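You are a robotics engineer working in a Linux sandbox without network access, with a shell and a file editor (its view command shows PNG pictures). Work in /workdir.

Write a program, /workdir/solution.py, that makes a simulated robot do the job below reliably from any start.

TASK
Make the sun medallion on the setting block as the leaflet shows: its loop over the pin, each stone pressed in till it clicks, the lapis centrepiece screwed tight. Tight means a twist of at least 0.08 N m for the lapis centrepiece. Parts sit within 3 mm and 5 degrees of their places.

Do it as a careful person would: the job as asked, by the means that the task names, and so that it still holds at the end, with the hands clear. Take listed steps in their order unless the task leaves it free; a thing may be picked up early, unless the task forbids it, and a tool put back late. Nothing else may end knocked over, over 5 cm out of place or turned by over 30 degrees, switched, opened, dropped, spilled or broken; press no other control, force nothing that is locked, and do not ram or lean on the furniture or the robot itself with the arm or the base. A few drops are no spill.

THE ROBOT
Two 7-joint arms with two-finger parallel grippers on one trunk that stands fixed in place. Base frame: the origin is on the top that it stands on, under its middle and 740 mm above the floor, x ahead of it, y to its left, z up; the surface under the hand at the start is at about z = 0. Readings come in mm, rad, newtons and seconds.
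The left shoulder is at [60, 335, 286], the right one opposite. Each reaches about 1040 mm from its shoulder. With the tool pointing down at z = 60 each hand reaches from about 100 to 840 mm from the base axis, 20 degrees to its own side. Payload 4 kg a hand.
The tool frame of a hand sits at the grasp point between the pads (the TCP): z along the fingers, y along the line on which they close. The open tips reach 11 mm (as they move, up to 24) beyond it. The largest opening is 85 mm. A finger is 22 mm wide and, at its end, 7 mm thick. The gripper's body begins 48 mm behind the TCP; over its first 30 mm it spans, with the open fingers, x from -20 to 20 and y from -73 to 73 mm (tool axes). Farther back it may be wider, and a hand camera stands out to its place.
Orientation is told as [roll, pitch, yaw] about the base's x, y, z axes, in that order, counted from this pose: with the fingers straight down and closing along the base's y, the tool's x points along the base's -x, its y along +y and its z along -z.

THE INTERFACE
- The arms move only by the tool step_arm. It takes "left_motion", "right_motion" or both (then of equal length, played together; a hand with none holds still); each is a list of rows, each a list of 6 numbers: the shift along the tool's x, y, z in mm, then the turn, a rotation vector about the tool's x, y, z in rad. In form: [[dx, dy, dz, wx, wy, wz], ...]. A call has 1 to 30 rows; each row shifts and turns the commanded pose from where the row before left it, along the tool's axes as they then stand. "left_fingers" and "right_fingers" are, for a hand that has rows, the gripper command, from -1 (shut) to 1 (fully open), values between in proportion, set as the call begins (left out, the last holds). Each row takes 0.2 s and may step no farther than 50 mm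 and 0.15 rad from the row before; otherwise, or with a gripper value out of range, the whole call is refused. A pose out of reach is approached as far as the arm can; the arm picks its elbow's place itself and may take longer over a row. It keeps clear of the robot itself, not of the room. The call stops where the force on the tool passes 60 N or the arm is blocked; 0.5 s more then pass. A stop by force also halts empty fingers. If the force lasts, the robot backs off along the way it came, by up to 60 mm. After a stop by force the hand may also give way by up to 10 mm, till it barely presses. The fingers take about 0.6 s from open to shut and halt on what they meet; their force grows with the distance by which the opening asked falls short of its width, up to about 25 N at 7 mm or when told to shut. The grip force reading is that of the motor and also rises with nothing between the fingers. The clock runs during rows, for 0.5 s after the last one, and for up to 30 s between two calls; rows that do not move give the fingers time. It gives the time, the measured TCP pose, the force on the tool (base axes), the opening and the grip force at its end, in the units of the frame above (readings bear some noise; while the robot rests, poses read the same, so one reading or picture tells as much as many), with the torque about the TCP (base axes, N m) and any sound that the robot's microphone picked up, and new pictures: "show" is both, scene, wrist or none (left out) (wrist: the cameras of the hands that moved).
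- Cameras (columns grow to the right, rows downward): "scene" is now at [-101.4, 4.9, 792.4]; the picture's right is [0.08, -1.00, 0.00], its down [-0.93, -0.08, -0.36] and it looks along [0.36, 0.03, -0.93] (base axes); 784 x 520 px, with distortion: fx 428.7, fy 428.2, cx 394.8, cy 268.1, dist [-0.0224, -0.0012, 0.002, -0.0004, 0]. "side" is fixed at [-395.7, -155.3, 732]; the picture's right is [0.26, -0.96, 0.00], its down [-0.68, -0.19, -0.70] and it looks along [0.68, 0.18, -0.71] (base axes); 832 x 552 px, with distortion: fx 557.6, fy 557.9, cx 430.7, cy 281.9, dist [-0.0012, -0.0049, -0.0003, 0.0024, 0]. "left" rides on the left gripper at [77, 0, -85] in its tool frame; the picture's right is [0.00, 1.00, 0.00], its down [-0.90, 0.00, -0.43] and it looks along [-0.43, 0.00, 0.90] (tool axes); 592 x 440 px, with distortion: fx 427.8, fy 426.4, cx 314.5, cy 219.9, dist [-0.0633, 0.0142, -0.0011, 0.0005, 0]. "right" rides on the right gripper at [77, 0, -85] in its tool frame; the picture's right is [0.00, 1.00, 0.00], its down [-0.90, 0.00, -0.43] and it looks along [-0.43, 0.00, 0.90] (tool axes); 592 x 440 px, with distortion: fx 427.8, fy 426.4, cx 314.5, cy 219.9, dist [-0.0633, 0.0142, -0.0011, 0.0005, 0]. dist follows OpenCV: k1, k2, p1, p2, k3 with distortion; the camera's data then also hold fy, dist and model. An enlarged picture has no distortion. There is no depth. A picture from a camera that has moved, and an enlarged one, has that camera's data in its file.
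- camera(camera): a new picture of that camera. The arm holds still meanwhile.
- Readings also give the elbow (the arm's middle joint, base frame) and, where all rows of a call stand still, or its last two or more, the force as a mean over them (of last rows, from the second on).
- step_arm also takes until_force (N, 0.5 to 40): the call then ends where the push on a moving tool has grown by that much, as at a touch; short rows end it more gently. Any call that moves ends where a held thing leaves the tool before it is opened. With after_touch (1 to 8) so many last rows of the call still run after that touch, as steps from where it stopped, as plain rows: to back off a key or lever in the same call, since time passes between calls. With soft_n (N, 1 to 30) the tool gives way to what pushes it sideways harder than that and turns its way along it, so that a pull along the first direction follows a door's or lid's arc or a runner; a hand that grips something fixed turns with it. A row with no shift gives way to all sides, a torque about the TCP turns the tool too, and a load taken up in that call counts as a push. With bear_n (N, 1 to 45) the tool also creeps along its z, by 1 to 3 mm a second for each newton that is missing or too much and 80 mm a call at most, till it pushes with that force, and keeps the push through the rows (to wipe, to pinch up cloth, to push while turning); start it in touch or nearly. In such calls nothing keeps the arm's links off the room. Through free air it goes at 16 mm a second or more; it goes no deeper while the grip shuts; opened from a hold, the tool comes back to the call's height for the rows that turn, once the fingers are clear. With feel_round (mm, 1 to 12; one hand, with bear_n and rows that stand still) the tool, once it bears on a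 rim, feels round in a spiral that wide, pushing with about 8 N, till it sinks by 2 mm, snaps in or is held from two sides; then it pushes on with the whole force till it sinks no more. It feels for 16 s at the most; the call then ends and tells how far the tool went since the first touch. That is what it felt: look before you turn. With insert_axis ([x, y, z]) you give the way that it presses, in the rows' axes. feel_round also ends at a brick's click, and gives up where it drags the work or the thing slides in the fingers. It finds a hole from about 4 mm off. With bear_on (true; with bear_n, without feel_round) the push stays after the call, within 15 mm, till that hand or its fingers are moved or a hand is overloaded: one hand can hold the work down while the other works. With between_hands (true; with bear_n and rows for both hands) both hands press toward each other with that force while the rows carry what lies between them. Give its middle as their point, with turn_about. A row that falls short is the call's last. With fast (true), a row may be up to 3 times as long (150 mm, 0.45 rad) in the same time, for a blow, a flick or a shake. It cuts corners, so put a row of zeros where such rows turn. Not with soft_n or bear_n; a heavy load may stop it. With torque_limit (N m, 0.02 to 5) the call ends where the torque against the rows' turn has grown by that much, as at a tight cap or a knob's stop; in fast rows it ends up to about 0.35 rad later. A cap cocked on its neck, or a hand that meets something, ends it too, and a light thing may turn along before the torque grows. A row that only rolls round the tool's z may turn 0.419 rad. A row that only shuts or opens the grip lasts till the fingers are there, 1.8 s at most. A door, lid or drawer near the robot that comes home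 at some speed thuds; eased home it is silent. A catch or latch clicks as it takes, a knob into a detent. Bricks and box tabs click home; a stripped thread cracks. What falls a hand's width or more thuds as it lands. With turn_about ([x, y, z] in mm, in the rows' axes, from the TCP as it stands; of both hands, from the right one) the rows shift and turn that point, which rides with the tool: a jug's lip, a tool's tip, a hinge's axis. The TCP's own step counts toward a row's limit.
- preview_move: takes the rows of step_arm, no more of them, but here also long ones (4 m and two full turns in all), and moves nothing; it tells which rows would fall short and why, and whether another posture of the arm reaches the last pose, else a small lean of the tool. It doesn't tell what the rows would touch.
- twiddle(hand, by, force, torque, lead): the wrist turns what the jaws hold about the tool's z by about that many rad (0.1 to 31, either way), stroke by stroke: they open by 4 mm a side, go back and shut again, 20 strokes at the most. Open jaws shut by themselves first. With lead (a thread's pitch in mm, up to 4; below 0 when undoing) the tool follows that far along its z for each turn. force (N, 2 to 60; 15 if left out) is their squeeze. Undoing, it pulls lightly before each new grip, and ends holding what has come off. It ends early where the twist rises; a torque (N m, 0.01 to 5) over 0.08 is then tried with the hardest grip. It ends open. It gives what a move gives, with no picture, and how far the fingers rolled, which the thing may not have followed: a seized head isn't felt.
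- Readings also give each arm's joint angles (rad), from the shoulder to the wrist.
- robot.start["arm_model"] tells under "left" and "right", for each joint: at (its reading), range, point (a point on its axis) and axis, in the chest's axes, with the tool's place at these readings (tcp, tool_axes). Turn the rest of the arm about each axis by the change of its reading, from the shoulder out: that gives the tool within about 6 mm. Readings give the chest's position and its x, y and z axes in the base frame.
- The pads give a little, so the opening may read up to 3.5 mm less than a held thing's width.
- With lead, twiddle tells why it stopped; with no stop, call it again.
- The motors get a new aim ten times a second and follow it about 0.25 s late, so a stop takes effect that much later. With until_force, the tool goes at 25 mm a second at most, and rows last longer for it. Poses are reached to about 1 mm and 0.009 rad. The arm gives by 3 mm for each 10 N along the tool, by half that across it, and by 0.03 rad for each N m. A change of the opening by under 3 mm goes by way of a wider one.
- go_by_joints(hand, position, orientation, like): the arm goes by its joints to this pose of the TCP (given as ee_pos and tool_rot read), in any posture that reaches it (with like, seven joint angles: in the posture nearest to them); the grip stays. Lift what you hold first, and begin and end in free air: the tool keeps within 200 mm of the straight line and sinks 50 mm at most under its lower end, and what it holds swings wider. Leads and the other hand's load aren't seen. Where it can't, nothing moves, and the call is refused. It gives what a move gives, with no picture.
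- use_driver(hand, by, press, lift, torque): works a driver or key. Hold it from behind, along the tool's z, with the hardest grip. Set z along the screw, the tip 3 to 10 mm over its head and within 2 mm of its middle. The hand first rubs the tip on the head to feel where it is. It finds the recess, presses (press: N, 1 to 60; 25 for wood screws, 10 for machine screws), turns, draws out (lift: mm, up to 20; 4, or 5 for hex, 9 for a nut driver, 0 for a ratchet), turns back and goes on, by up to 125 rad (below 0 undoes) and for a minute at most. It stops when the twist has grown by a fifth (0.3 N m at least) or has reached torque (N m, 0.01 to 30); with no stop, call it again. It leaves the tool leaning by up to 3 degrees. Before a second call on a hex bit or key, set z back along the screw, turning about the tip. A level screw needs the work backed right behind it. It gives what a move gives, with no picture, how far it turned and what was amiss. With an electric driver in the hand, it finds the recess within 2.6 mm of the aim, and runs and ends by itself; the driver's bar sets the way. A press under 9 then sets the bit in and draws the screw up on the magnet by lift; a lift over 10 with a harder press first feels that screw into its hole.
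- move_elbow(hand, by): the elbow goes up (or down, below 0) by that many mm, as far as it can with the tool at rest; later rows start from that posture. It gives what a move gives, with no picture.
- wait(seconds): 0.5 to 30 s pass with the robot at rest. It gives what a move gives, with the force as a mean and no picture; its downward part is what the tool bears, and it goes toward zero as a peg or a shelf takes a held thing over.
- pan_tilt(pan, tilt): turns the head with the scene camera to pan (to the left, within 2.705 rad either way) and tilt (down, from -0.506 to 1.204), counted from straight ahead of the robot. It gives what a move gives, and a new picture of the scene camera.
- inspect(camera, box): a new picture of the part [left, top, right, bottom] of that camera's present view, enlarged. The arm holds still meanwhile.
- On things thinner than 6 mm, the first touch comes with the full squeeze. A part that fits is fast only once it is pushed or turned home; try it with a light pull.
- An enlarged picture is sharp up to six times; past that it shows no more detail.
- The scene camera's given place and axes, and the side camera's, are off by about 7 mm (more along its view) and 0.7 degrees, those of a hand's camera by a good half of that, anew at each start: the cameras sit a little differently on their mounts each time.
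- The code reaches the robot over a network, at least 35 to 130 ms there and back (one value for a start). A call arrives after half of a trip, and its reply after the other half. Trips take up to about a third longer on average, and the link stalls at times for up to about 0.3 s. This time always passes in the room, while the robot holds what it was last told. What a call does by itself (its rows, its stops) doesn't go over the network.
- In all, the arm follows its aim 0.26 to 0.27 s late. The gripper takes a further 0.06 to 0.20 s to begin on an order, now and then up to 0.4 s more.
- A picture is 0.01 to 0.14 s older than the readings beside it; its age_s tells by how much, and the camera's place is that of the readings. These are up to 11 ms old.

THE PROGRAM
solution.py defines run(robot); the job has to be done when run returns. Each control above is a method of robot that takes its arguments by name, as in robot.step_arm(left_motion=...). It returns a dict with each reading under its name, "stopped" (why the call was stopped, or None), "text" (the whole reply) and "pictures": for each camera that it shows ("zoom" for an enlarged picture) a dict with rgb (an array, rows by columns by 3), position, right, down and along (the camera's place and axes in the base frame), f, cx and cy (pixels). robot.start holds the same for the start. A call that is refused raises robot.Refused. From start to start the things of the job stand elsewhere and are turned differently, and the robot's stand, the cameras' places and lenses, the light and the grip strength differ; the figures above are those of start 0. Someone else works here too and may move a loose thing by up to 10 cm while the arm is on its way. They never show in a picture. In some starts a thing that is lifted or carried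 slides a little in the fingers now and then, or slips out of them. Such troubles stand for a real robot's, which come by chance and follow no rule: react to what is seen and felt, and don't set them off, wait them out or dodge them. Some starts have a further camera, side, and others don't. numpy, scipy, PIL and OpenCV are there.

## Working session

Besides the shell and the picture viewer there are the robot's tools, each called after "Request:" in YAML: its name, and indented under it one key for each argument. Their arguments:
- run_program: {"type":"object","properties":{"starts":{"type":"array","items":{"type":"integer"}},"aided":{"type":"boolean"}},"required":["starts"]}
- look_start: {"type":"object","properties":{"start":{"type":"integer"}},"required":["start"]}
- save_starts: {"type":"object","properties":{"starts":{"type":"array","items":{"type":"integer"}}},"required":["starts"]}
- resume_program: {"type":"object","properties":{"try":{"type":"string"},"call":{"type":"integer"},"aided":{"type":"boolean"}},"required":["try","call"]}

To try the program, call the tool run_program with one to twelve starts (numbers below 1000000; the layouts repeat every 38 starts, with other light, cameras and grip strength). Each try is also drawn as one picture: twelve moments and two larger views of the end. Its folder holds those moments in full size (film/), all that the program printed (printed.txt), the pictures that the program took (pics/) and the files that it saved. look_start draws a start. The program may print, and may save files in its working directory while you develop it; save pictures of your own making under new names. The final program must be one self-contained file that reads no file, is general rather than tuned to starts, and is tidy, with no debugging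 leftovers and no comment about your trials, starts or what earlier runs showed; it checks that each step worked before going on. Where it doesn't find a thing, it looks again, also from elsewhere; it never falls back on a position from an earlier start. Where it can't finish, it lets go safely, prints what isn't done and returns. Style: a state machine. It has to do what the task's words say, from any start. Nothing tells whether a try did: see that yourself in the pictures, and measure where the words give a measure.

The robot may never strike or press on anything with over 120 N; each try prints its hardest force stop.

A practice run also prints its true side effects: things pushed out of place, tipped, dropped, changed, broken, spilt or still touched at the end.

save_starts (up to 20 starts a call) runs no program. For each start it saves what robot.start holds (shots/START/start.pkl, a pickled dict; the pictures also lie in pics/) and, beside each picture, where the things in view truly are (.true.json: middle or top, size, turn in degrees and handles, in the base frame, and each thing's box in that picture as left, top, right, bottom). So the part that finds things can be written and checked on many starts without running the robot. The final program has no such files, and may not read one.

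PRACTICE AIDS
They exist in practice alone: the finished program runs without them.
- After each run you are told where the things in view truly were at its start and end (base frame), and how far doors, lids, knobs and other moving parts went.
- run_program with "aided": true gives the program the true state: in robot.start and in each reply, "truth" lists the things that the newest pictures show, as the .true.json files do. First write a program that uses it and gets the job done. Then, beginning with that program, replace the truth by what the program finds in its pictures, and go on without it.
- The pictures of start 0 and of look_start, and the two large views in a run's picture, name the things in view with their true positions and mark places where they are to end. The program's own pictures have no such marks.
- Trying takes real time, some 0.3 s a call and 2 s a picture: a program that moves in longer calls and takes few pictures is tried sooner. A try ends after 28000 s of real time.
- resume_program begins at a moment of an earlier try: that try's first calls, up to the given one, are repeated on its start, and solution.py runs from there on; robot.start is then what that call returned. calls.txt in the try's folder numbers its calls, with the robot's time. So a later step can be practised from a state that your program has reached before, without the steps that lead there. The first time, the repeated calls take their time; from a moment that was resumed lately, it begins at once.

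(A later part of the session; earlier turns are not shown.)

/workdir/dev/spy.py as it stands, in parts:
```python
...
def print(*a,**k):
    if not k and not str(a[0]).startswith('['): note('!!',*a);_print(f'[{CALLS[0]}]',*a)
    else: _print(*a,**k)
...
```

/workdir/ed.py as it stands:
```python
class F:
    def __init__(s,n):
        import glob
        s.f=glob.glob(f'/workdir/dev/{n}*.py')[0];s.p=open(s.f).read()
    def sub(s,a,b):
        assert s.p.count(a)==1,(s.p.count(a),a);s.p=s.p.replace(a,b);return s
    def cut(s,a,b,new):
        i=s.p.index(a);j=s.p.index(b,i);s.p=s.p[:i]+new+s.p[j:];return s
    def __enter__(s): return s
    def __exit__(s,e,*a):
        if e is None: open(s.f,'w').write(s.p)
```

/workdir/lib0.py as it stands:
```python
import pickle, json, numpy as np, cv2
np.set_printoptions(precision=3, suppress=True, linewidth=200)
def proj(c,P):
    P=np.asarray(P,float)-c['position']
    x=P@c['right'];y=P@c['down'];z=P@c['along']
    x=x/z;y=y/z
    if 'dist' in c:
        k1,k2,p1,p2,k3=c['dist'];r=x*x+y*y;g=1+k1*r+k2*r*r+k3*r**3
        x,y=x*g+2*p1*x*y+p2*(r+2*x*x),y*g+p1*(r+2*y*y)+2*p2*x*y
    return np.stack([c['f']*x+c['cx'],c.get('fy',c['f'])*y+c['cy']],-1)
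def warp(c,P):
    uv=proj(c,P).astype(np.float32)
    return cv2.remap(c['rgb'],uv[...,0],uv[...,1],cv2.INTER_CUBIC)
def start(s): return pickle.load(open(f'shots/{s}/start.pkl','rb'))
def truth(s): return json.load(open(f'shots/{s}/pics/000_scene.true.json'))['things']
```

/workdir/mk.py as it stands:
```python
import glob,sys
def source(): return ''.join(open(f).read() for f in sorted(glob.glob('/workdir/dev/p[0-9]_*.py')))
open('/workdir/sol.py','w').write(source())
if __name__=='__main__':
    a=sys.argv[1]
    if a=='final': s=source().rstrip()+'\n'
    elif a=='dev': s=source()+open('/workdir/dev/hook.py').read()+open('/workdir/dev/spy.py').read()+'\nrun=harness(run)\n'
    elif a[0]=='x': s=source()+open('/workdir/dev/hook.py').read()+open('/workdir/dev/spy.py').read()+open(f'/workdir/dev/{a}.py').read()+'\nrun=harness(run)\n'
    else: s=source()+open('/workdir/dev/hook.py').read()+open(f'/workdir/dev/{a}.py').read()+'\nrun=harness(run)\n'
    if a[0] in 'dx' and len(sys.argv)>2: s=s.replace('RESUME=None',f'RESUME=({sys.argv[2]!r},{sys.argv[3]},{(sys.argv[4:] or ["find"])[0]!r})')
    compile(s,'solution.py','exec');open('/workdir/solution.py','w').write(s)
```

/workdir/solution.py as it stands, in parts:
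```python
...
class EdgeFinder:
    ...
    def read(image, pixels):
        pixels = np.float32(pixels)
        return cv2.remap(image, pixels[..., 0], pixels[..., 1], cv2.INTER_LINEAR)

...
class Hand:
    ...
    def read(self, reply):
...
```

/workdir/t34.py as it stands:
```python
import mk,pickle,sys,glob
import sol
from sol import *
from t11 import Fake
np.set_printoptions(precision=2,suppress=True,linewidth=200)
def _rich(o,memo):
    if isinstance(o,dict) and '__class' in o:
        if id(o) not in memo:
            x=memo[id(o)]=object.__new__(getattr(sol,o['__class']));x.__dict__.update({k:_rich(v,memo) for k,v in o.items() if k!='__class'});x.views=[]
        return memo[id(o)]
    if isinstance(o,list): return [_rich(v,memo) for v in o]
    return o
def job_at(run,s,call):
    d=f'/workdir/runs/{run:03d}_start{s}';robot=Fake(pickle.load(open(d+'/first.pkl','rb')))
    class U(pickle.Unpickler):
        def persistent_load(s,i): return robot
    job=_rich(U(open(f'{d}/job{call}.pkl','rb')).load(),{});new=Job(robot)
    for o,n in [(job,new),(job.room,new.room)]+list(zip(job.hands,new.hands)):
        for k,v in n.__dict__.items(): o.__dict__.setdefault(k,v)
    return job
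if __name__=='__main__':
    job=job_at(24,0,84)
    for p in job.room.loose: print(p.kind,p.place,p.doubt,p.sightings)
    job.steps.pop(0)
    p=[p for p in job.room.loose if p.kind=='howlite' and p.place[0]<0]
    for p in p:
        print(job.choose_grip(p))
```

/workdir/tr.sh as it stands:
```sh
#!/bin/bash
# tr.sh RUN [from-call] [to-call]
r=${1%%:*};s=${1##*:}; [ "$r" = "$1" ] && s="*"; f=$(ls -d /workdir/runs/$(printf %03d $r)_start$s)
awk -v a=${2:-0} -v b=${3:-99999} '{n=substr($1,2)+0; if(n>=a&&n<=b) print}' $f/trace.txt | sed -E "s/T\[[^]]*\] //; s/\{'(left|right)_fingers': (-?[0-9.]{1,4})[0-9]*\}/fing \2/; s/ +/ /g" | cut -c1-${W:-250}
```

Request:
run_program:
  starts: [21,29,59,8,12,35,17,4]

```text
start 21: the program ran to its end; ended at 770 s after 345 calls; force stops 0; side effects: none; picture: runs/040_start21/film.png
truly, at the start (base frame, mm): brass sun plate middle [104.0, 193.0, 10.0], turned 179.0 degrees; carnelian stone middle [139.0, -136.0, 7.0], turned -177.0 degrees; carnelian stone middle [216.0, -92.0, 7.0], turned 35.0 degrees; howlite stone middle [-75.0, -202.0, 7.0], turned -111.0 degrees; howlite stone middle [91.0, -43.0, 7.0], turned -138.0 degrees; turquoise stone middle [226.0, -137.0, 7.0], turned -61.0 degrees; turquoise stone middle [239.0, -293.0, 7.0], turned 73.0 degrees; amethyst stone middle [186.0, -212.0, 7.0], turned -22.0 degrees; amethyst stone middle [202.0, 115.0, 7.0], turned 32.0 degrees; lapis centrepiece middle [-65.0, 64.0, 10.0], turned 24.0 degrees; leaflet middle [380.0, 14.0, 133.0], turned -87.0 degrees
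truly, at the end (base frame, mm): brass sun plate middle [186.0, 15.0, 56.0], turned -90.0 degrees; carnelian stone middle [193.0, 237.0, 8.0], turned 35.0 degrees; carnelian stone middle [220.0, 29.0, 56.0], turned 19.0 degrees; howlite stone middle [-75.0, -202.0, 7.0], turned -111.0 degrees; howlite stone middle [200.0, 49.0, 56.0], turned -106.0 degrees; turquoise stone middle [226.0, -137.0, 7.0], turned -61.0 degrees; turquoise stone middle [239.0, -293.0, 7.0], turned 73.0 degrees; amethyst stone middle [186.0, -212.0, 7.0], turned -22.0 degrees; amethyst stone middle [202.0, 115.0, 7.0], turned 32.0 degrees; lapis centrepiece middle [181.0, 218.0, 10.0], turned 19.0 degrees
[65] Setback: dropped
[116] Setback: dropped
[168] Setback: dropped
[246] Setback: the lapis isn't where it was
[345] Stopping: no lapis was found
[345] Not done: lapis
[345] calls 345 pics 99 sim 765.5 real 715 cpu 96

start 29: the program ran to its end; ended at 843 s after 371 calls; force stops 0; side effects: none; picture: runs/040_start29/film.png
truly, at the start (base frame, mm): brass sun plate middle [380.0, 297.0, 10.0], turned -67.0 degrees; carnelian stone middle [176.0, -38.0, 7.0], turned -38.0 degrees; carnelian stone middle [258.0, 227.0, 7.0], turned -79.0 degrees; howlite stone middle [4.0, -139.0, 7.0], turned 29.0 degrees; howlite stone middle [169.0, 53.0, 7.0], turned -165.0 degrees; turquoise stone middle [186.0, -103.0, 7.0], turned -17.0 degrees; turquoise stone middle [238.0, -60.0, 7.0], turned 61.0 degrees; amethyst stone middle [156.0, -176.0, 7.0], turned -47.0 degrees; amethyst stone middle [276.0, 129.0, 7.0], turned 120.0 degrees; lapis centrepiece middle [335.0, 137.0, 10.0], turned 103.0 degrees; leaflet middle [438.0, -109.0, 133.0], turned -135.0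 degrees
truly, at the end (base frame, mm): brass sun plate middle [284.0, 21.0, 56.0], turned -135.0 degrees; carnelian stone middle [317.0, 8.0, 56.0], turned -173.0 degrees; carnelian stone middle [116.0, 221.0, 8.0], turned -134.0 degrees; howlite stone middle [4.0, -139.0, 7.0], turned 29.0 degrees; howlite stone middle [317.0, 36.0, 56.0], turned -132.0 degrees; turquoise stone middle [186.0, -103.0, 7.0], turned -17.0 degrees; turquoise stone middle [238.0, -60.0, 7.0], turned 61.0 degrees; amethyst stone middle [156.0, -176.0, 7.0], turned -47.0 degrees; amethyst stone middle [276.0, 129.0, 7.0], turned 120.0 degrees; lapis centrepiece middle [284.0, 22.0, 69.0], turned -40.0 degrees
[61] Setback: dropped
[86] Setback: the howlite isn't where it was
[98] Setback: dropped
[130] Setback: dropped
[153] Setback: the right arm was stopped: stopped (right hand): the held thing left the tool; the commanded pose is now the measured one
[201] Setback: the left arm was stopped: stopped (left hand): the held thing left the tool; the commanded pose is now the measured one
[227] Setback: the left arm was stopped: stopped (left hand): the held thing left the tool; the commanded pose is now the measured one
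[334] Setback: dropped
[370] The medallion is finished.
[371] calls 371 pics 87 sim 842.5 real 796 cpu 86

start 59: the program ran to its end; ended at 463 s after 182 calls; force stops 0; side effects: none; picture: runs/040_start59/film.png
truly, at the start (base frame, mm): brass sun plate middle [104.0, 193.0, 10.0], turned 179.0 degrees; carnelian stone middle [139.0, -136.0, 7.0], turned -177.0 degrees; carnelian stone middle [216.0, -92.0, 7.0], turned 35.0 degrees; howlite stone middle [-75.0, -202.0, 7.0], turned -111.0 degrees; howlite stone middle [91.0, -43.0, 7.0], turned -138.0 degrees; turquoise stone middle [226.0, -137.0, 7.0], turned -61.0 degrees; turquoise stone middle [239.0, -293.0, 7.0], turned 73.0 degrees; amethyst stone middle [186.0, -212.0, 7.0], turned -22.0 degrees; amethyst stone middle [202.0, 115.0, 7.0], turned 32.0 degrees; lapis centrepiece middle [-65.0, 64.0, 10.0], turned 24.0 degrees; leaflet middle [380.0, 14.0, 133.0], turned -87.0 degrees
truly, at the end (base frame, mm): brass sun plate middle [186.0, 15.0, 56.0], turned -89.0 degrees; carnelian stone middle [219.0, 30.0, 56.0], turned -114.0 degrees; carnelian stone middle [216.0, -92.0, 7.0], turned 35.0 degrees; howlite stone middle [-75.0, -202.0, 7.0], turned -111.0 degrees; howlite stone middle [199.0, 49.0, 56.0], turned 108.0 degrees; turquoise stone middle [226.0, -137.0, 7.0], turned -61.0 degrees; turquoise stone middle [239.0, -293.0, 7.0], turned 73.0 degrees; amethyst stone middle [186.0, -212.0, 7.0], turned -22.0 degrees; amethyst stone middle [202.0, 115.0, 7.0], turned 32.0 degrees; lapis centrepiece middle [185.0, 15.0, 69.0], turned 109.0 degrees
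[64] Setback: dropped
[115] Setback: dropped
[148] Setback: the fingers didn't close on the lapis
[181] The medallion is finished.
[182] calls 182 pics 39 sim 462.9 real 455 cpu 19

start 8: the program ran to its end; ended at 581 s after 242 calls; force stops 0; side effects: none; picture: runs/040_start8/film.png
truly, at the start (base frame, mm): brass sun plate middle [269.0, 304.0, 10.0], turned 76.0 degrees; carnelian stone middle [144.0, 97.0, 7.0], turned 83.0 degrees; carnelian stone middle [279.0, -75.0, 7.0], turned -129.0 degrees; howlite stone middle [149.0, -6.0, 7.0], turned -1.0 degrees; howlite stone middle [213.0, 114.0, 7.0], turned 27.0 degrees; turquoise stone middle [285.0, 22.0, 7.0], turned 95.0 degrees; turquoise stone middle [219.0, -45.0, 7.0], turned 79.0 degrees; amethyst stone middle [239.0, 62.0, 7.0], turned 29.0 degrees; amethyst stone middle [336.0, 2.0, 7.0], turned 83.0 degrees; lapis centrepiece middle [278.0, 454.0, 10.0], turned -83.0 degrees; leaflet middle [478.0, 101.0, 133.0], turned -92.0 degrees
truly, at the end (base frame, mm): brass sun plate middle [286.0, 165.0, 56.0], turned -89.0 degrees; carnelian stone middle [319.0, 180.0, 56.0], turned 148.0 degrees; carnelian stone middle [279.0, -75.0, 7.0], turned -129.0 degrees; howlite stone middle [299.0, 199.0, 56.0], turned 99.0 degrees; howlite stone middle [213.0, 114.0, 7.0], turned 27.0 degrees; turquoise stone middle [285.0, 22.0, 7.0], turned 95.0 degrees; turquoise stone middle [219.0, -45.0, 7.0], turned 79.0 degrees; amethyst stone middle [239.0, 62.0, 7.0], turned 29.0 degrees; amethyst stone middle [336.0, 2.0, 7.0], turned 83.0 degrees; lapis centrepiece middle [285.0, 165.0, 69.0], turned 158.0 degrees
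[65] Setback: dropped
[99] Setback: dropped
[144] Setback: dropped
[196] Setback: dropped
[241] The medallion is finished.
[242] calls 242 pics 49 sim 581.0 real 551 cpu 28

start 12: the program ran to its end; ended at 727 s after 317 calls; force stops 0; side effects: none; picture: runs/040_start12/film.png
truly, at the start (base frame, mm): brass sun plate middle [291.0, 327.0, 10.0], turned 59.0 degrees; carnelian stone middle [258.0, 166.0, 7.0], turned -108.0 degrees; carnelian stone middle [294.0, -85.0, 7.0], turned -52.0 degrees; howlite stone middle [126.0, -115.0, 7.0], turned 68.0 degrees; howlite stone middle [228.0, -103.0, 7.0], turned -95.0 degrees; turquoise stone middle [144.0, -49.0, 7.0], turned -95.0 degrees; turquoise stone middle [119.0, 60.0, 7.0], turned 74.0 degrees; amethyst stone middle [208.0, -171.0, 7.0], turned -135.0 degrees; amethyst stone middle [120.0, 181.0, 7.0], turned -34.0 degrees; lapis centrepiece middle [34.0, 196.0, 10.0], turned -61.0 degrees; leaflet middle [478.0, -36.0, 133.0], turned -86.0 degrees
truly, at the end (base frame, mm): brass sun plate middle [286.0, 65.0, 56.0], turned -89.0 degrees; carnelian stone middle [319.0, 79.0, 56.0], turned -123.0 degrees; carnelian stone middle [180.0, -155.0, 8.0], turned 121.0 degrees; howlite stone middle [144.0, 112.0, 8.0], turned 159.0 degrees; howlite stone middle [299.0, 99.0, 56.0], turned -65.0 degrees; turquoise stone middle [116.0, -86.0, 7.0], turned -161.0 degrees; turquoise stone middle [119.0, 60.0, 7.0], turned 74.0 degrees; amethyst stone middle [245.0, -117.0, 7.0], turned -109.0 degrees; amethyst stone middle [120.0, 181.0, 7.0], turned -34.0 degrees; lapis centrepiece middle [286.0, 65.0, 69.0], turned -167.0 degrees
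[60] Setback: dropped
[98] Setback: dropped
[138] Setback: dropped
[153] Setback: the left arm can't go there: it found no way there; nothing moved
[157] Setback: the left arm can't go there: it found no way there; nothing moved
[162] Setback: the left arm can't go there: it found no way there; nothing moved
[173] Setback: the left arm can't go there: it found no way there; nothing moved
[249] Setback: dropped
[316] The medallion is finished.
[317] calls 317 pics 67 sim 726.6 real 666 cpu 55

start 35: the program ran to its end; ended at 756 s after 324 calls; force stops 0; side effects: none; picture: runs/040_start35/film.png
truly, at the start (base frame, mm): brass sun plate middle [252.0, 278.0, 10.0], turned -46.0 degrees; carnelian stone middle [-94.0, -126.0, 7.0], turned 92.0 degrees; carnelian stone middle [237.0, 30.0, 7.0], turned 0.0 degrees; howlite stone middle [-36.0, -189.0, 7.0], turned 115.0 degrees; howlite stone middle [139.0, -145.0, 7.0], turned -174.0 degrees; turquoise stone middle [299.0, 2.0, 7.0], turned 160.0 degrees; turquoise stone middle [88.0, -71.0, 7.0], turned 39.0 degrees; amethyst stone middle [129.0, -7.0, 7.0], turned 155.0 degrees; amethyst stone middle [20.0, -131.0, 7.0], turned -52.0 degrees; lapis centrepiece middle [390.0, 119.0, 10.0], turned -18.0 degrees; leaflet middle [354.0, -191.0, 133.0], turned -135.0 degrees
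truly, at the end (base frame, mm): brass sun plate middle [213.0, -50.0, 56.0], turned -134.0 degrees; carnelian stone middle [-94.0, -126.0, 7.0], turned 92.0 degrees; carnelian stone middle [246.0, -63.0, 56.0], turned 28.0 degrees; howlite stone middle [-36.0, -189.0, 7.0], turned 115.0 degrees; howlite stone middle [246.0, -35.0, 56.0], turned -52.0 degrees; turquoise stone middle [299.0, 2.0, 7.0], turned 160.0 degrees; turquoise stone middle [88.0, -71.0, 7.0], turned 39.0 degrees; amethyst stone middle [129.0, -7.0, 7.0], turned 155.0 degrees; amethyst stone middle [21.0, -131.0, 7.0], turned -52.0 degrees; lapis centrepiece middle [212.0, -50.0, 69.0], turned 0.0 degrees; leaflet middle [354.0, -191.0, 133.0], turned -135.0 degrees
[56] Setback: the fingers met something on the way to the carnelian
[82] Setback: dropped
[146] Setback: dropped
[204] Setback: dropped
[284] Setback: dropped
[323] The medallion is finished.
[324] calls 324 pics 63 sim 755.9 real 695 cpu 52

start 17: the program ran to its end; ended at 877 s after 375 calls; force stops 0; side effects: none; picture: runs/040_start17/film.png
truly, at the start (base frame, mm): brass sun plate middle [217.0, 376.0, 10.0], turned 159.0 degrees; carnelian stone middle [188.0, -226.0, 7.0], turned -166.0 degrees; carnelian stone middle [131.0, -48.0, 7.0], turned 145.0 degrees; howlite stone middle [119.0, 59.0, 7.0], turned -54.0 degrees; howlite stone middle [206.0, -84.0, 7.0], turned -150.0 degrees; turquoise stone middle [288.0, -12.0, 7.0], turned 116.0 degrees; turquoise stone middle [18.0, -135.0, 7.0], turned 177.0 degrees; amethyst stone middle [307.0, -71.0, 7.0], turned 44.0 degrees; amethyst stone middle [172.0, 188.0, 7.0], turned 59.0 degrees; lapis centrepiece middle [73.0, 238.0, 10.0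], turned -69.0 degrees; leaflet middle [434.0, 192.0, 133.0], turned -88.0 degrees
truly, at the end (base frame, mm): brass sun plate middle [236.0, 115.0, 56.0], turned -89.0 degrees; carnelian stone middle [188.0, -226.0, 7.0], turned -166.0 degrees; carnelian stone middle [269.0, 130.0, 56.0], turned 42.0 degrees; howlite stone middle [249.0, 149.0, 56.0], turned -77.0 degrees; howlite stone middle [240.0, 255.0, 7.0], turned -14.0 degrees; turquoise stone middle [288.0, -12.0, 7.0], turned 116.0 degrees; turquoise stone middle [18.0, -135.0, 7.0], turned 177.0 degrees; amethyst stone middle [307.0, -71.0, 7.0], turned 44.0 degrees; amethyst stone middle [172.0, 188.0, 7.0], turned 59.0 degrees; lapis centrepiece middle [235.0, 115.0, 69.0], turned -40.0 degrees
[40] Setback: the right arm can't go there: it found no way there; nothing moved
[69] Setback: dropped
[130] Setback: dropped
[177] Setback: dropped
[280] Setback: dropped
[374] The medallion is finished.
[375] calls 375 pics 72 sim 877.5 real 828 cpu 66

start 4: the program ran to its end; ended at 676 s after 279 calls; force stops 0; side effects: none; picture: runs/040_start4/film.png
truly, at the start (base frame, mm): brass sun plate middle [266.0, 386.0, 10.0], turned -158.0 degrees; carnelian stone middle [214.0, -238.0, 7.0], turned -72.0 degrees; carnelian stone middle [92.0, 42.0, 7.0], turned 70.0 degrees; howlite stone middle [230.0, -22.0, 7.0], turned 111.0 degrees; howlite stone middle [350.0, -127.0, 7.0], turned 110.0 degrees; turquoise stone middle [195.0, -169.0, 7.0], turned 154.0 degrees; turquoise stone middle [243.0, -108.0, 7.0], turned -49.0 degrees; amethyst stone middle [262.0, -235.0, 7.0], turned -35.0 degrees; amethyst stone middle [175.0, -28.0, 7.0], turned -36.0 degrees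; lapis centrepiece middle [221.0, 187.0, 10.0], turned -16.0 degrees; leaflet middle [490.0, 86.0, 133.0], turned -92.0 degrees
truly, at the end (base frame, mm): brass sun plate middle [286.0, 65.0, 56.0], turned -89.0 degrees; carnelian stone middle [319.0, 79.0, 56.0], turned -116.0 degrees; carnelian stone middle [212.0, -327.0, 7.0], turned -171.0 degrees; howlite stone middle [284.0, -292.0, 8.0], turned -160.0 degrees; howlite stone middle [299.0, 99.0, 56.0], turned 43.0 degrees; turquoise stone middle [195.0, -169.0, 7.0], turned 154.0 degrees; turquoise stone middle [243.0, -108.0, 7.0], turned -49.0 degrees; amethyst stone middle [262.0, -235.0, 7.0], turned -35.0 degrees; amethyst stone middle [175.0, -28.0, 7.0], turned -36.0 degrees; lapis centrepiece middle [285.0, 65.0, 69.0], turned -144.0 degrees
[41] Setback: the left arm was stopped: stopped (left hand): the held thing left the tool; the commanded pose is now the measured one
[93] Setback: dropped
[173] Setback: dropped
[228] Setback: dropped
[246] Setback: dropped
[278] The medallion is finished.
[279] calls 279 pics 59 sim 675.5 real 579 cpu 33
```

```bash
cd /workdir && grep -c STRAY runs/040_*/trace.txt; grep -l leant runs/040_*/trace.txt; W=190 ./tr.sh 40:21 168 275 | grep -v "step_\|go_by\|pic "
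```

```text
runs/040_start12/trace.txt:0
runs/040_start17/trace.txt:0
runs/040_start21/trace.txt:0
runs/040_start29/trace.txt:0
runs/040_start35/trace.txt:0
runs/040_start4/trace.txt:0
runs/040_start59/trace.txt:0
runs/040_start8/trace.txt:0
[168] !! DROP lapis [168.62 184.83 76.97]
[168] !! Setback: dropped
[168] == recover ('lapis', None)
[171] == peer_at ('lapis', None) [165.06 195.39 0. ]
[178] > find_gems ((carnelian [189.75 239.86 0. ]) (amethyst [201.79 115.55 0. ]) (lapis [182.72 218.78 0. ]))
[178] == peer_at ('lapis', None) [225.06 195.48 0. ]
[180] > find_gems ((carnelian [189.02 240.09 0. ]) (amethyst [201.99 115.62 0. ]) (lapis [182.12 218.92 0. ]))
[180] == peer_at ('lapis', None) [ 65.03 215.24 0. ]
[182] > find_gems ()
[182] == peer_at ('lapis', None) [265.06 195.53 0. ]
[184] > find_gems ((carnelian [188.98 240.11 0. ]) (amethyst [202.28 115.64 0. ]) (lapis [181.95 218.95 0. ]))
[184] == look_from_head ('lapis', None) True
[186] > find_leaflet [286.6 12.25 0. ] 3.5
[186] > find_gems ((carnelian [191.92 242.72 0. ]) (amethyst [ 189.25 -214.69 0. ]) (amethyst [204.67 116.73 0. ]) (lapis [184.77 221.38 0. ]) (turquoise [ 243.13 -297.92 0. ]) (turquoise [ 
[187] > find_gems ((carnelian [190.8 241.94 0. ]) (amethyst [203.82 116.23 0. ]) (lapis [184.23 220.93 0. ]))
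[188] > find_gems ((carnelian [191.11 242. 0. ]) (amethyst [204.24 116.17 0. ]) (lapis [184.41 220.87 0. ]))
[189] > find_gems ((amethyst [ 188. -215.4 0. ]) (turquoise [ 242.32 -298.4 0. ]) (turquoise [ 228.84 -138.74 0. ]))
[190] > find_gems ((amethyst [ 188.92 -215.1 0. ]) (turquoise [ 242.74 -298.29 0. ]) (turquoise [ 229.19 -138.56 0. ]) (howlite [ -77. -203.61 0. ]))
[190] == peer_at ('lapis', None) [144.77 395.36 0. ]
[192] > find_gems ((None [170.63 223.89 0. ]))
[192] == peer_at ('lapis', None) [45.3 35.21 0. ]
[195] > find_gems ()
[195] == peer_at ('lapis', None) [265.15 135.53 0. ]
[197] > find_gems ((amethyst [201.68 114.92 0. ]) (lapis [179.2 218.1 0. ]))
[197] == peer_at ('lapis', None) [-114.65 -5.02 0. ]
[200] > find_gems ()
[200] == peer_at ('lapis', None) [ 44.6 515.21 0. ]
[203] > find_gems ()
[203] == peer_at ('lapis', None) [264.6 515.53 0. ]
[205] > find_gems ()
[205] == peer_at ('lapis', None) [404.98 255.74 0. ]
[207] > find_gems ((amethyst [208.09 119.21 0. ]))
[207] == peer_at ('lapis', None) [265.27 55.53 0. ]
[210] > find_gems ((amethyst [201.93 114.72 0. ]) (lapis [181.42 211.83 0. ]))
[210] == peer_at ('lapis', None) [ 44.95 275.21 0. ]
[212] > find_gems ((carnelian [190.52 242.83 0. ]) (lapis [184.33 221.78 0. ]))
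[212] == peer_at ('lapis', None) [ 5.27 55.16 0. ]
[215] > find_gems ()
[215] == peer_at ('lapis', None) [404.57 535.74 0. ]
[218] > find_gems ((None [471.14 613.12 0. ]))
[218] == peer_at ('lapis', None) [ 25.41 -44.82 0. ]
[221] > find_gems ()
[221] == peer_at ('lapis', None) [-14.73 55.13 0. ]
[225] > find_gems ((lapis [178.59 223.14 0. ]))
[225] == peer_at ('lapis', None) [265.03 215.53 0. ]
[228] > find_gems ((amethyst [201.24 118.65 0. ]) (lapis [179.33 219.87 0. ]))
[228] == search_block ('lapis', None)
[241] > find_stray None
[241] > find_gems ((amethyst [202.03 115.24 0. ]) (lapis [182.59 219.97 0. ]) (turquoise [ 226.7 -135.6 0. ]))
[241] > find_gems ((amethyst [202.54 121.14 0. ]) (lapis [179.77 215.15 0. ]))
[241] > find_gems ((amethyst [201.69 115.32 0. ]) (lapis [184.96 218.24 0. ]))
[241] > find_gems ((amethyst [ 186.99 -208.12 0. ]) (turquoise [ 222.98 -132.01 0. ]))
[241] == approach ('lapis', None)
[241] > choose_grip left [ -70.52 -199.87 26.42] [ 0. -8.59 -150. ] gap 39.0
[244] > find_gems ((howlite [ -77.08 -202.98 0. ]))
[244] > choose_grip left [ -70.59 -199.23 26.42] [ 0. -8.59 -150. ] gap 39.0
[244] == grasp ('lapis', None)
[246] > pose_gem ([ -72.28 -195.2 10. ] [0. 0. 1.] 0.164 howlite)
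[246] !! Setback: the lapis isn't where it was
[246] == recover ('lapis', None)
[247] == peer_at ('lapis', None) [ -74.35 -204.96 0. ]
[249] > find_gems ((howlite [ -76.23 -201.88 0. ]))
[249] == peer_at ('lapis', None) [-154.35 -205.08 0. ]
[251] > find_gems ((howlite [ -76.46 -203. 0. ]))
[251] == peer_at ('lapis', None) [ 5.56 -144.84 0. ]
[253] > find_gems ((howlite [ -76.96 -202.68 0. ]))
[253] == peer_at ('lapis', None) [ -94.35 -204.99 0. ]
[255] > find_gems ((howlite [ -75.91 -201.93 0. ]))
[255] == peer_at ('lapis', None) [ 5.56 -144.84 0. ]
[257] > find_gems ((howlite [ -77. -202.75 0. ]))
[257] == peer_at ('lapis', None) [-134.15 -345.05 0. ]
[259] > find_gems ((None [-300.71 -264.81 0. ]))
[259] == peer_at ('lapis', None) [-194.38 -185.14 0. ]
[261] > find_gems ((howlite [ -75.8 -202.77 0. ]))
[261] == peer_at ('lapis', None) [-134.67 14.95 0. ]
[265] > find_gems ()
[265] == peer_at ('lapis', None) [ 125.56 -144.67 0. ]
[269] > find_gems ((amethyst [ 186.11 -211.51 0. ]) (turquoise [ 238.61 -292.17 0. ]) (turquoise [ 225.93 -136.2 0. ]))
[269] == peer_at ('lapis', None) [ 105.88 -364.7 0. ]
[272] > find_gems ((howlite [ -82.03 -204.17 0. ]) (None [ -62.79 -207.98 0. ]))
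[272] == peer_at ('lapis', None) [25.27 55.18 0. ]
[275] > find_gems ()
[275] == peer_at ('lapis', None) [ -93.95 -484.99 0. ]
```

```bash
cd /workdir && W=190 ./tr.sh 40:21 128 171 | grep -v "step_\|go_by\|pic "; cat > t58.py <<'E'
from t34 import *
for c in (178,180,184):
    job=job_at(40,21,c)
    print(c,[(p.kind,p.place[:2],p.doubt) for p in job.room.loose]);print(' ph',[(p.kind,p.place[:2],p.doubt) for p in job.phantoms])
E
ls runs/040_start21/job1[789]*; python3 t58.py
```

```text
[128] > find_gems ((carnelian [176.01 223.89 0. ]) (howlite [195.2 318.38 0. ]))
[128] > choose_grip right [195.2 318.38 29.38] [ 0. 0. 180.] gap 27.0
[128] == grasp ('howlite', 67.5)
[130] > pose_gem ([196.8 318.67 7.5 ] [0. 0. 1.] 0.715 howlite)
[134] == carry_gem ('howlite', 67.5)
[135] == press_stone ('howlite', 67.5)
[137] > fit_plate ([185.6 15.32 46. ] [ 0. 0. -0.] 0.74)
[137] > fit_gem ([199.36 49.64 66.2 ] 0.501)
[137] > misfit [ 0.17 -0.69 0. ]
[138] > foot_height 3.10
[140] == approach ('lapis', None)
[140] > choose_grip right [-63.7 73.07 26.76] [ 0. -11.46 -105. ] gap 38.0
[144] > find_gems ((lapis [-66.16 61.48 0. ]))
[144] > choose_grip right [-64.95 66.02 26.76] [ 0. -11.46 -105. ] gap 38.0
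[144] == grasp ('lapis', None)
[146] > pose_gem ([-65.07 64.46 10. ] [0. 0. 1.] 0.987 lapis)
[150] == put_down ('lapis', None)
[155] == approach ('lapis', None)
[155] > choose_grip right [112.82 123.49 26.44] [ 0. 0. -90.] gap 39.0
[157] > find_gems ((amethyst [201.85 115. 0. ]) (lapis [113.14 122.15 0. ]))
[157] > choose_grip right [113.14 122.15 26.44] [ 0. 0. -90.] gap 39.0
[157] == grasp ('lapis', None)
[159] > pose_gem ([113.14 124.04 10. ] [0. 0. 1.] 1.006 lapis)
[168] !! DROP lapis [168.62 184.83 76.97]
[168] !! Setback: dropped
[168] == recover ('lapis', None)
[171] == peer_at ('lapis', None) [165.06 195.39 0. ]
runs/040_start21/job171.pkl
runs/040_start21/job178.pkl
runs/040_start21/job180.pkl
runs/040_start21/job182.pkl
runs/040_start21/job184.pkl
runs/040_start21/job190.pkl
runs/040_start21/job192.pkl
runs/040_start21/job195.pkl
runs/040_start21/job197.pkl
178 [('amethyst', array([ 186.66, -210.05]), 4.0), ('amethyst', array([201.79, 115.55]), 4.0), ('turquoise', array([ 243.19, -298.02]), 25.0), ('turquoise', array([ 225.93, -135.79]), 4.0), ('howlite', array([ -76.34, -203.81]), 25.0), ('carnelian', array([175.71, 215.16]), 4.0), ('carnelian', array([189.75, 239.86]), 4.0)]
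 ph []
180 [('amethyst', array([ 186.66, -210.05]), 4.0), ('amethyst', array([201.99, 115.62]), 4.0), ('turquoise', array([ 243.19, -298.02]), 25.0), ('turquoise', array([ 225.93, -135.79]), 4.0), ('howlite', array([ -76.34, -203.81]), 25.0), ('carnelian', array([175.71, 215.16]), 4.0), ('carnelian', array([189.02, 240.09]), 4.0)]
 ph []
184 [('amethyst', array([ 186.66, -210.05]), 4.0), ('amethyst', array([202.28, 115.64]), 4.0), ('turquoise', array([ 243.19, -298.02]), 25.0), ('turquoise', array([ 225.93, -135.79]), 4.0), ('howlite', array([ -76.34, -203.81]), 25.0), ('carnelian', array([175.71, 215.16]), 4.0), ('carnelian', array([188.98, 240.11]), 4.0)]
 ph []
```

```bash
cd /workdir && python3 - <<'E'
from ed import F
with F('p5') as f:
    f.sub('''            same = [gem for gem in missed if (gem.kind == kind or gem.tipped or kind is None)
''','''            same = [gem for gem in missed if (kind in (gem.kind, None) or gem.tipped and kind == "howlite")
''')
E
W=200 ./tr.sh 40:35 44 62 | grep -v "pic "; echo; W=170 ./tr.sh 40:12 138 200 | grep -v "step_\|pic "
```

```text
[44] step_ r t100.5 p[211.0, -49.3, 103.7] r[0.0, 0.0, -2.346] F[0.4, 0.0, -3.6] g16.1/23.3 q7 -0.274 
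[45] > fit_plate ([211.12 -48.52 74.57] [ 0.52 0.03 -45.12] 0.669)
[46] step_ r t102.2 p[211.9, -49.3, 87.2] r[0.005, -0.007, -2.346] F[-0.4, 0.1, -2.1] g16.1/23.9 q7 -0.281 
[47] step_ r t104.5 p[211.9, -49.1, 75.3] r[0.005, -0.007, -2.346] F[-0.5, -0.1, -2.8] g16.1/23.7 q7 -0.281 {'until_force': 4.0} stopped in row 8 (right hand): touch 
[48] > fit_plate ([212.11 -48.69 46.52] [ -0.08 -0.19 -45.12] 0.855)
[49] step_ r t106.6 p[211.9, -49.0, 75.2] r[0.002, -0.009, -2.346] F[-0.3, 0.1, 0.3] g27.5/0.1 q7 -0.272 fing -0.36 
[50] step_ r t108.4 p[212.8, -49.5, 114.7] r[0.002, -0.009, -2.346] F[0.6, -0.6, -0.3] g27.5/0.0 q7 -0.272 
[50] == check_plate ('plate', None)
[51] > fit_plate ([211.75 -48.66 46. ] [ 0. 0. -45.12] 0.753)
[51] == approach ('carnelian', 22.5)
[51] > choose_grip right [238.75 36.67 29.38] [ 0. 0. -105.] gap 22.0
[52] go_by r t110.8 p[238.5, 36.7, 109.6] r[0.0, -0.005, -1.836] F[0.0, -0.4, 0.6] g27.5/0.1 q7 0.178 
[53] > find_gems ((carnelian [237.53 30.41 0. ]) (turquoise [298.72 2.45 0. ]))
[53] > choose_grip right [239.08 36.21 29.38] [ 0. 0. -105.] gap 22.0
[53] == grasp ('carnelian', 22.5)
[54] step_ r t113.0 p[239.7, 35.5, 48.8] r[0.0, -0.005, -1.829] F[0.2, 0.1, 0.7] g22.5/0.1 q7 0.18 fing -0.48 
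[55] > pose_gem ([236.73 29.39 7.5 ] [0. 0. 1.] 0.946 carnelian)
[56] step_ r t116.7 p[238.9, 35.8, 31.9] r[-0.002, -0.005, -1.829] F[-0.7, 0.1, 1.3] g22.5/0.1 q7 0.176 {'until_force': 4.0} stopped in row 11 (right hand): touch 
[56] !! Setback: the fingers met something on the way to the carnelian
[56] == recover ('carnelian', 22.5)
[57] step_ r t119.1 p[239.2, 35.1, 113.3] r[0.0, -0.004, -1.831] F[-0.3, -0.4, -0.2] g22.5/0.0 q7 0.176 
[57] == approach ('carnelian', 22.5)
[57] > choose_grip right [242.06 38.63 27.7 ] [ 0. -11.46 -120. ] gap 24.0
[58] go_by r t121.3 p[249.8, 52.1, 105.9] r[-0.003, -0.201, -2.094] F[-0.1, -0.7, 1.0] g22.5/0.1 q7 -0.052 
[59] > find_gems ((carnelian [237.76 30.58 0. ]) (turquoise [298.02 1.96 0. ]))
[59] > choose_grip right [243.09 39.81 27.7 ] [ 0. -11.46 -120. ] gap 24.0
[59] == grasp ('carnelian', 22.5)
[60] step_ r t123.7 p[245.0, 44.1, 47.7] r[-0.001, -0.203, -2.093] F[-0.1, -0.2, 0.4] g24.4/0.1 q7 -0.056 fing -0.43 
[61] > pose_gem ([236.16 28.76 7.5 ] [0. 0. 1.] 0.826 carnelian)
[62] step_ r t125.1 p[243.4, 42.4, 47.6] r[-0.001, -0.203, -2.093] F[-0.5, 0.2, 0.2] g24.4/0.0 q7 -0.056 

[138] !! DROP lapis [ 194.79 -170.65 77.29]
[138] !! Setback: dropped
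[138] == recover ('lapis', None)
[141] == peer_at ('lapis', None) [ 205.28 -194.8 0. ]
[142] go_by r t282.8 p[177.3, -145.9, 148.8] r[-0.004, 0.448, 2.091] F[0.6, -0.6, 0.0] g0.0/21.0 q7 -2.658 
[143] > find_gems ((amethyst [ 245.76 -116.27 0. ]) (None [ 134.87 -364.3 0. ]))
[143] == peer_at ('lapis', None) [ 165.29 -154.79 0. ]
[144] go_by r t284.2 p[137.0, -107.0, 149.4] r[-0.005, 0.452, 2.089] F[0.4, -0.6, 0.4] g0.0/20.8 q7 -2.749 
[145] > find_gems ((carnelian [ 179.23 -149.49 0. ]) (amethyst [ 245.33 -116.28 0. ]))
[145] == peer_at ('lapis', None) [ 145.3 -114.79 0. ]
[146] go_by r t286.3 p[145.1, -129.2, 159.2] r[0.002, 0.0, 1.569] F[-0.6, 0.1, 0.1] g0.0/21.0 q7 -2.73 
[147] > find_gems ((amethyst [ 245.52 -115.82 0. ]) (None [ 179.35 -156.72 0. ]))
[147] == approach ('lapis', None)
[147] > choose_grip left [ 142.36 -364.3 26.42] [ 0. -8.59 180. ] gap 39.0
[149] go_by r t292.8 p[186.2, -298.6, 439.9] r[-0.002, -0.002, 1.501] F[0.0, 0.1, 0.2] g0.0/20.9 q7 -2.007 
[150] go_by r t297.3 p[107.0, -451.1, 440.1] r[0.003, 0.004, 0.051] F[0.9, -0.1, 0.7] g0.0/20.9 q7 -1.995 
[151] go_by_joints REFUSED it found no way there; nothing moved
[152] go_by l t300.2 p[345.0, -43.8, 395.3] r[-0.014, -0.011, -2.347] F[-0.3, -0.5, 0.0] g38.8/0.1 q7 -1.712 
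[153] go_by_joints REFUSED it found no way there; nothing moved
[153] !! Setback: the left arm can't go there: it found no way there; nothing moved
[153] == recover ('lapis', None)
[153] == approach ('lapis', None)
[153] > choose_grip left [ 142.36 -364.3 26.42] [ 0. -8.59 180. ] gap 39.0
[154] go_by r t304.1 p[-99.7, -509.2, 439.8] r[0.0, -0.002, -1.141] F[-0.2, 0.7, 0.2] g0.0/22.0 q7 -2.011 
[155] go_by_joints REFUSED it found no way there; nothing moved
[156] go_by l t305.9 p[291.5, -235.8, 273.4] r[-0.023, -0.076, -2.758] F[-0.2, -0.7, -0.5] g38.8/0.0 q7 -1.545 
[157] go_by_joints REFUSED it found no way there; nothing moved
[157] !! Setback: the left arm can't go there: it found no way there; nothing moved
[157] == recover ('lapis', None)
[157] == approach ('lapis', None)
[157] > choose_grip left [ 139.53 -364.92 26.76] [ 0. -11.46 172.5 ] gap 38.0
[158] go_by r t315.7 p[113.0, -211.6, 439.6] r[0.0, 0.002, 2.402] F[0.2, 0.1, 0.1] g0.0/20.7 q7 -1.939 
[159] go_by r t317.3 p[69.4, -200.6, 439.5] r[0.0, 0.003, 2.747] F[0.2, 0.7, -0.7] g0.0/20.6 q7 -1.939 
[160] go_by l t319.6 p[154.4, -366.9, 105.1] r[0.002, -0.195, 3.012] F[0.1, -0.2, 0.5] g38.8/0.0 q7 -1.255 
[161] > find_gems ((howlite [ 129.97 -376.59 0. ]))
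[161] > choose_grip left [ 137.46 -376.59 26.42] [ 0. -8.59 180. ] gap 39.0
[162] go_by_joints REFUSED it found no way there; nothing moved
[162] !! Setback: the left arm can't go there: it found no way there; nothing moved
[162] == recover ('lapis', None)
[163] == inspect ('lapis', None)
[165] go_by l t336.9 p[184.9, 298.0, 439.5] r[0.002, -0.003, -2.246] F[0.3, 0.0, -0.2] g85.1/0.0 q7 -1.278 
[166] go_by l t340.9 p[310.0, 67.2, 134.8] r[0.0, 0.002, -1.506] F[-0.2, 0.1, -0.6] g85.1/0.1 q7 -2.414 
[168] > fit_plate ([286.17 64.56 46. ] [ 0. 0. -0.13] 0.805)
[168] > kind_at carnelian
[168] > kind_at howlite
[168] == approach ('lapis', None)
[168] > choose_grip left [ 137.46 -376.59 26.42] [ 0. -8.59 180. ] gap 39.0
[170] go_by r t353.4 p[5.8, -448.3, 440.2] r[-0.003, 0.002, -0.689] F[0.4, -0.2, -0.3] g0.0/21.2 q7 -1.957 
[171] go_by_joints REFUSED it found no way there; nothing moved
[172] go_by l t356.5 p[306.6, -215.0, 137.0] r[-0.033, -0.046, -2.328] F[0.6, -0.1, 0.1] g39.0/0.2 q7 -1.909 
[173] go_by_joints REFUSED it found no way there; nothing moved
[173] !! Setback: the left arm can't go there: it found no way there; nothing moved
[173] == recover ('lapis', None)
[173] == approach ('lapis', None)
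[173] > choose_grip left [ 137.8 -374.49 27.38] [ 0. -20.05 -165. ] gap 38.0
[174] go_by l t359.2 p[164.2, -367.1, 101.9] r[-0.001, -0.347, -2.88] F[-0.4, 0.6, -0.4] g39.0/0.0 q7 -1.534 
[175] > find_gems ((lapis [ 122.12 -373.08 0. ]))
[175] > choose_grip left [ 137.8 -374.49 27.38] [ 0. -20.05 -165. ] gap 38.0
[175] == grasp ('lapis', None)
[177] > pose_gem ([ 133.97 -376.88 13.9 ] [-0.77 0.64 0. ] 0.894 lapis)
[178] == approach ('lapis', None)
[178] > choose_grip left [ 141.8 -374.78 27.38] [ 0. -20.05 -165. ] gap 40.0
[179] go_by l t365.1 p[168.5, -367.4, 102.1] r[-0.002, -0.349, -2.88] F[0.6, 0.0, -0.2] g38.4/0.0 q7 -1.529 
[180] > find_gems ((lapis [ 121.66 -372.88 0. ]) (None [ 133.85 -378.06 0. ]))
[180] > choose_grip left [ 141.8 -374.78 27.38] [ 0. -20.05 -165. ] gap 40.0
[180] == grasp ('lapis', None)
[182] > pose_gem ([ 133.68 -376.88 13.9 ] [-0.77 0.64 0. ] 0.865 lapis)
[182] > pose_gem ([ 133.83 -376.88 13.9 ] [-0.77 0.64 0. ] 0.905 lapis)
[182] > fit_gem ([ 134.15 -376.88 13.9 ] 0.811)
[185] == put_down ('lapis', None)
[186] go_by l t382.2 p[288.8, -78.4, 109.1] r[0.003, 0.0, 3.122] F[-0.2, 0.5, 0.3] g27.2/37.4 q7 -1.038 
[190] == approach ('lapis', None)
[190] > choose_grip left [291.99 -78.5 26.42] [ 0. -8.59 180. ] gap 39.0
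[191] go_by l t390.7 p[304.2, -78.4, 105.4] r[0.004, -0.147, 3.14] F[0.7, 0.1, -0.9] g38.8/0.1 q7 -0.901 
[192] > find_gems ((None [285.76 -77.68 0. ]) (None [159.87 -51.32 0. ]))
[192] > choose_grip left [293.25 -77.68 26.42] [ 0. -8.59 180. ] gap 39.0
[192] == grasp ('lapis', None)
[194] > pose_gem ([283.65 -78.7 13.08] [-0.74 0.05 -0.67] 0.8 howlite)
[195] == approach ('lapis', None)
[195] > choose_grip left [270.79 -77.8 27.46] [ 0. -22.92 -4.01] gap 39.0
[196] go_by l t402.6 p[239.6, -75.9, 101.5] r[0.0, -0.4, -0.071] F[1.0, -0.4, 0.2] g38.8/0.0 q7 1.475 
[197] > find_gems ((amethyst [ 245.9 -116.9 0. ]) (lapis [290.27 -73.54 0. ]) (howlite [302.18 -82.5 0. ]))
[197] > choose_grip left [270.79 -77.8 27.46] [ 0. -22.92 -4.01] gap 39.0
[197] == grasp ('lapis', None)
[199] > pose_gem ([279.72 -75.72 13.9 ] [-0.37 0.93 0. ] 0.621 lapis)
[199] > pose_gem ([283.57 -78.74 13.08] [-0.74 0.05 -0.67] 0.592 lapis)
[199] > fit_gem ([283.49 -78.58 13.08] 0.396)
```

```bash
cd /workdir && python3 mk.py final && awk 'length>128{print FILENAME": "FNR": "length}' solution.py; python3 - <<'E'
import ast,re,collections
src=open('solution.py').read();t=ast.parse(src)
names=collections.Counter(re.findall(r'[A-Za-z_]\w*',src))
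for n in ast.walk(t):
    if isinstance(n,(ast.FunctionDef,ast.ClassDef)) and names[n.name]<2 and n.name!='run': print('unused',n.name)
    if isinstance(n,ast.FunctionDef):
        st={x.id for x in ast.walk(n) if isinstance(x,ast.Name) and isinstance(x.ctx,ast.Store)};ld={x.id for x in ast.walk(n) if isinstance(x,ast.Name) and isinstance(x.ctx,ast.Load)}
        u=st-ld-{'_'}
        if u: print(n.name,u)
for n in t.body:
    if isinstance(n,ast.Assign):
        for x in ast.walk(n.targets[0]):
            if isinstance(x,ast.Name) and names[x.id]<2: print('unused const',x.id)
E
python3 mk.py dev; python3 t17.py 0 21 35
```

```text
0  r l l r r20[-111.  -10.] l11[ 154. -279.] l l l r 6.9s
21  r l l l11[ 91. -43.] l l l r l r11[-65.  64.] 1.9s
35  r r11[ -94. -126.] r11[237.  30.] l l l l ls l l 3.2s
```

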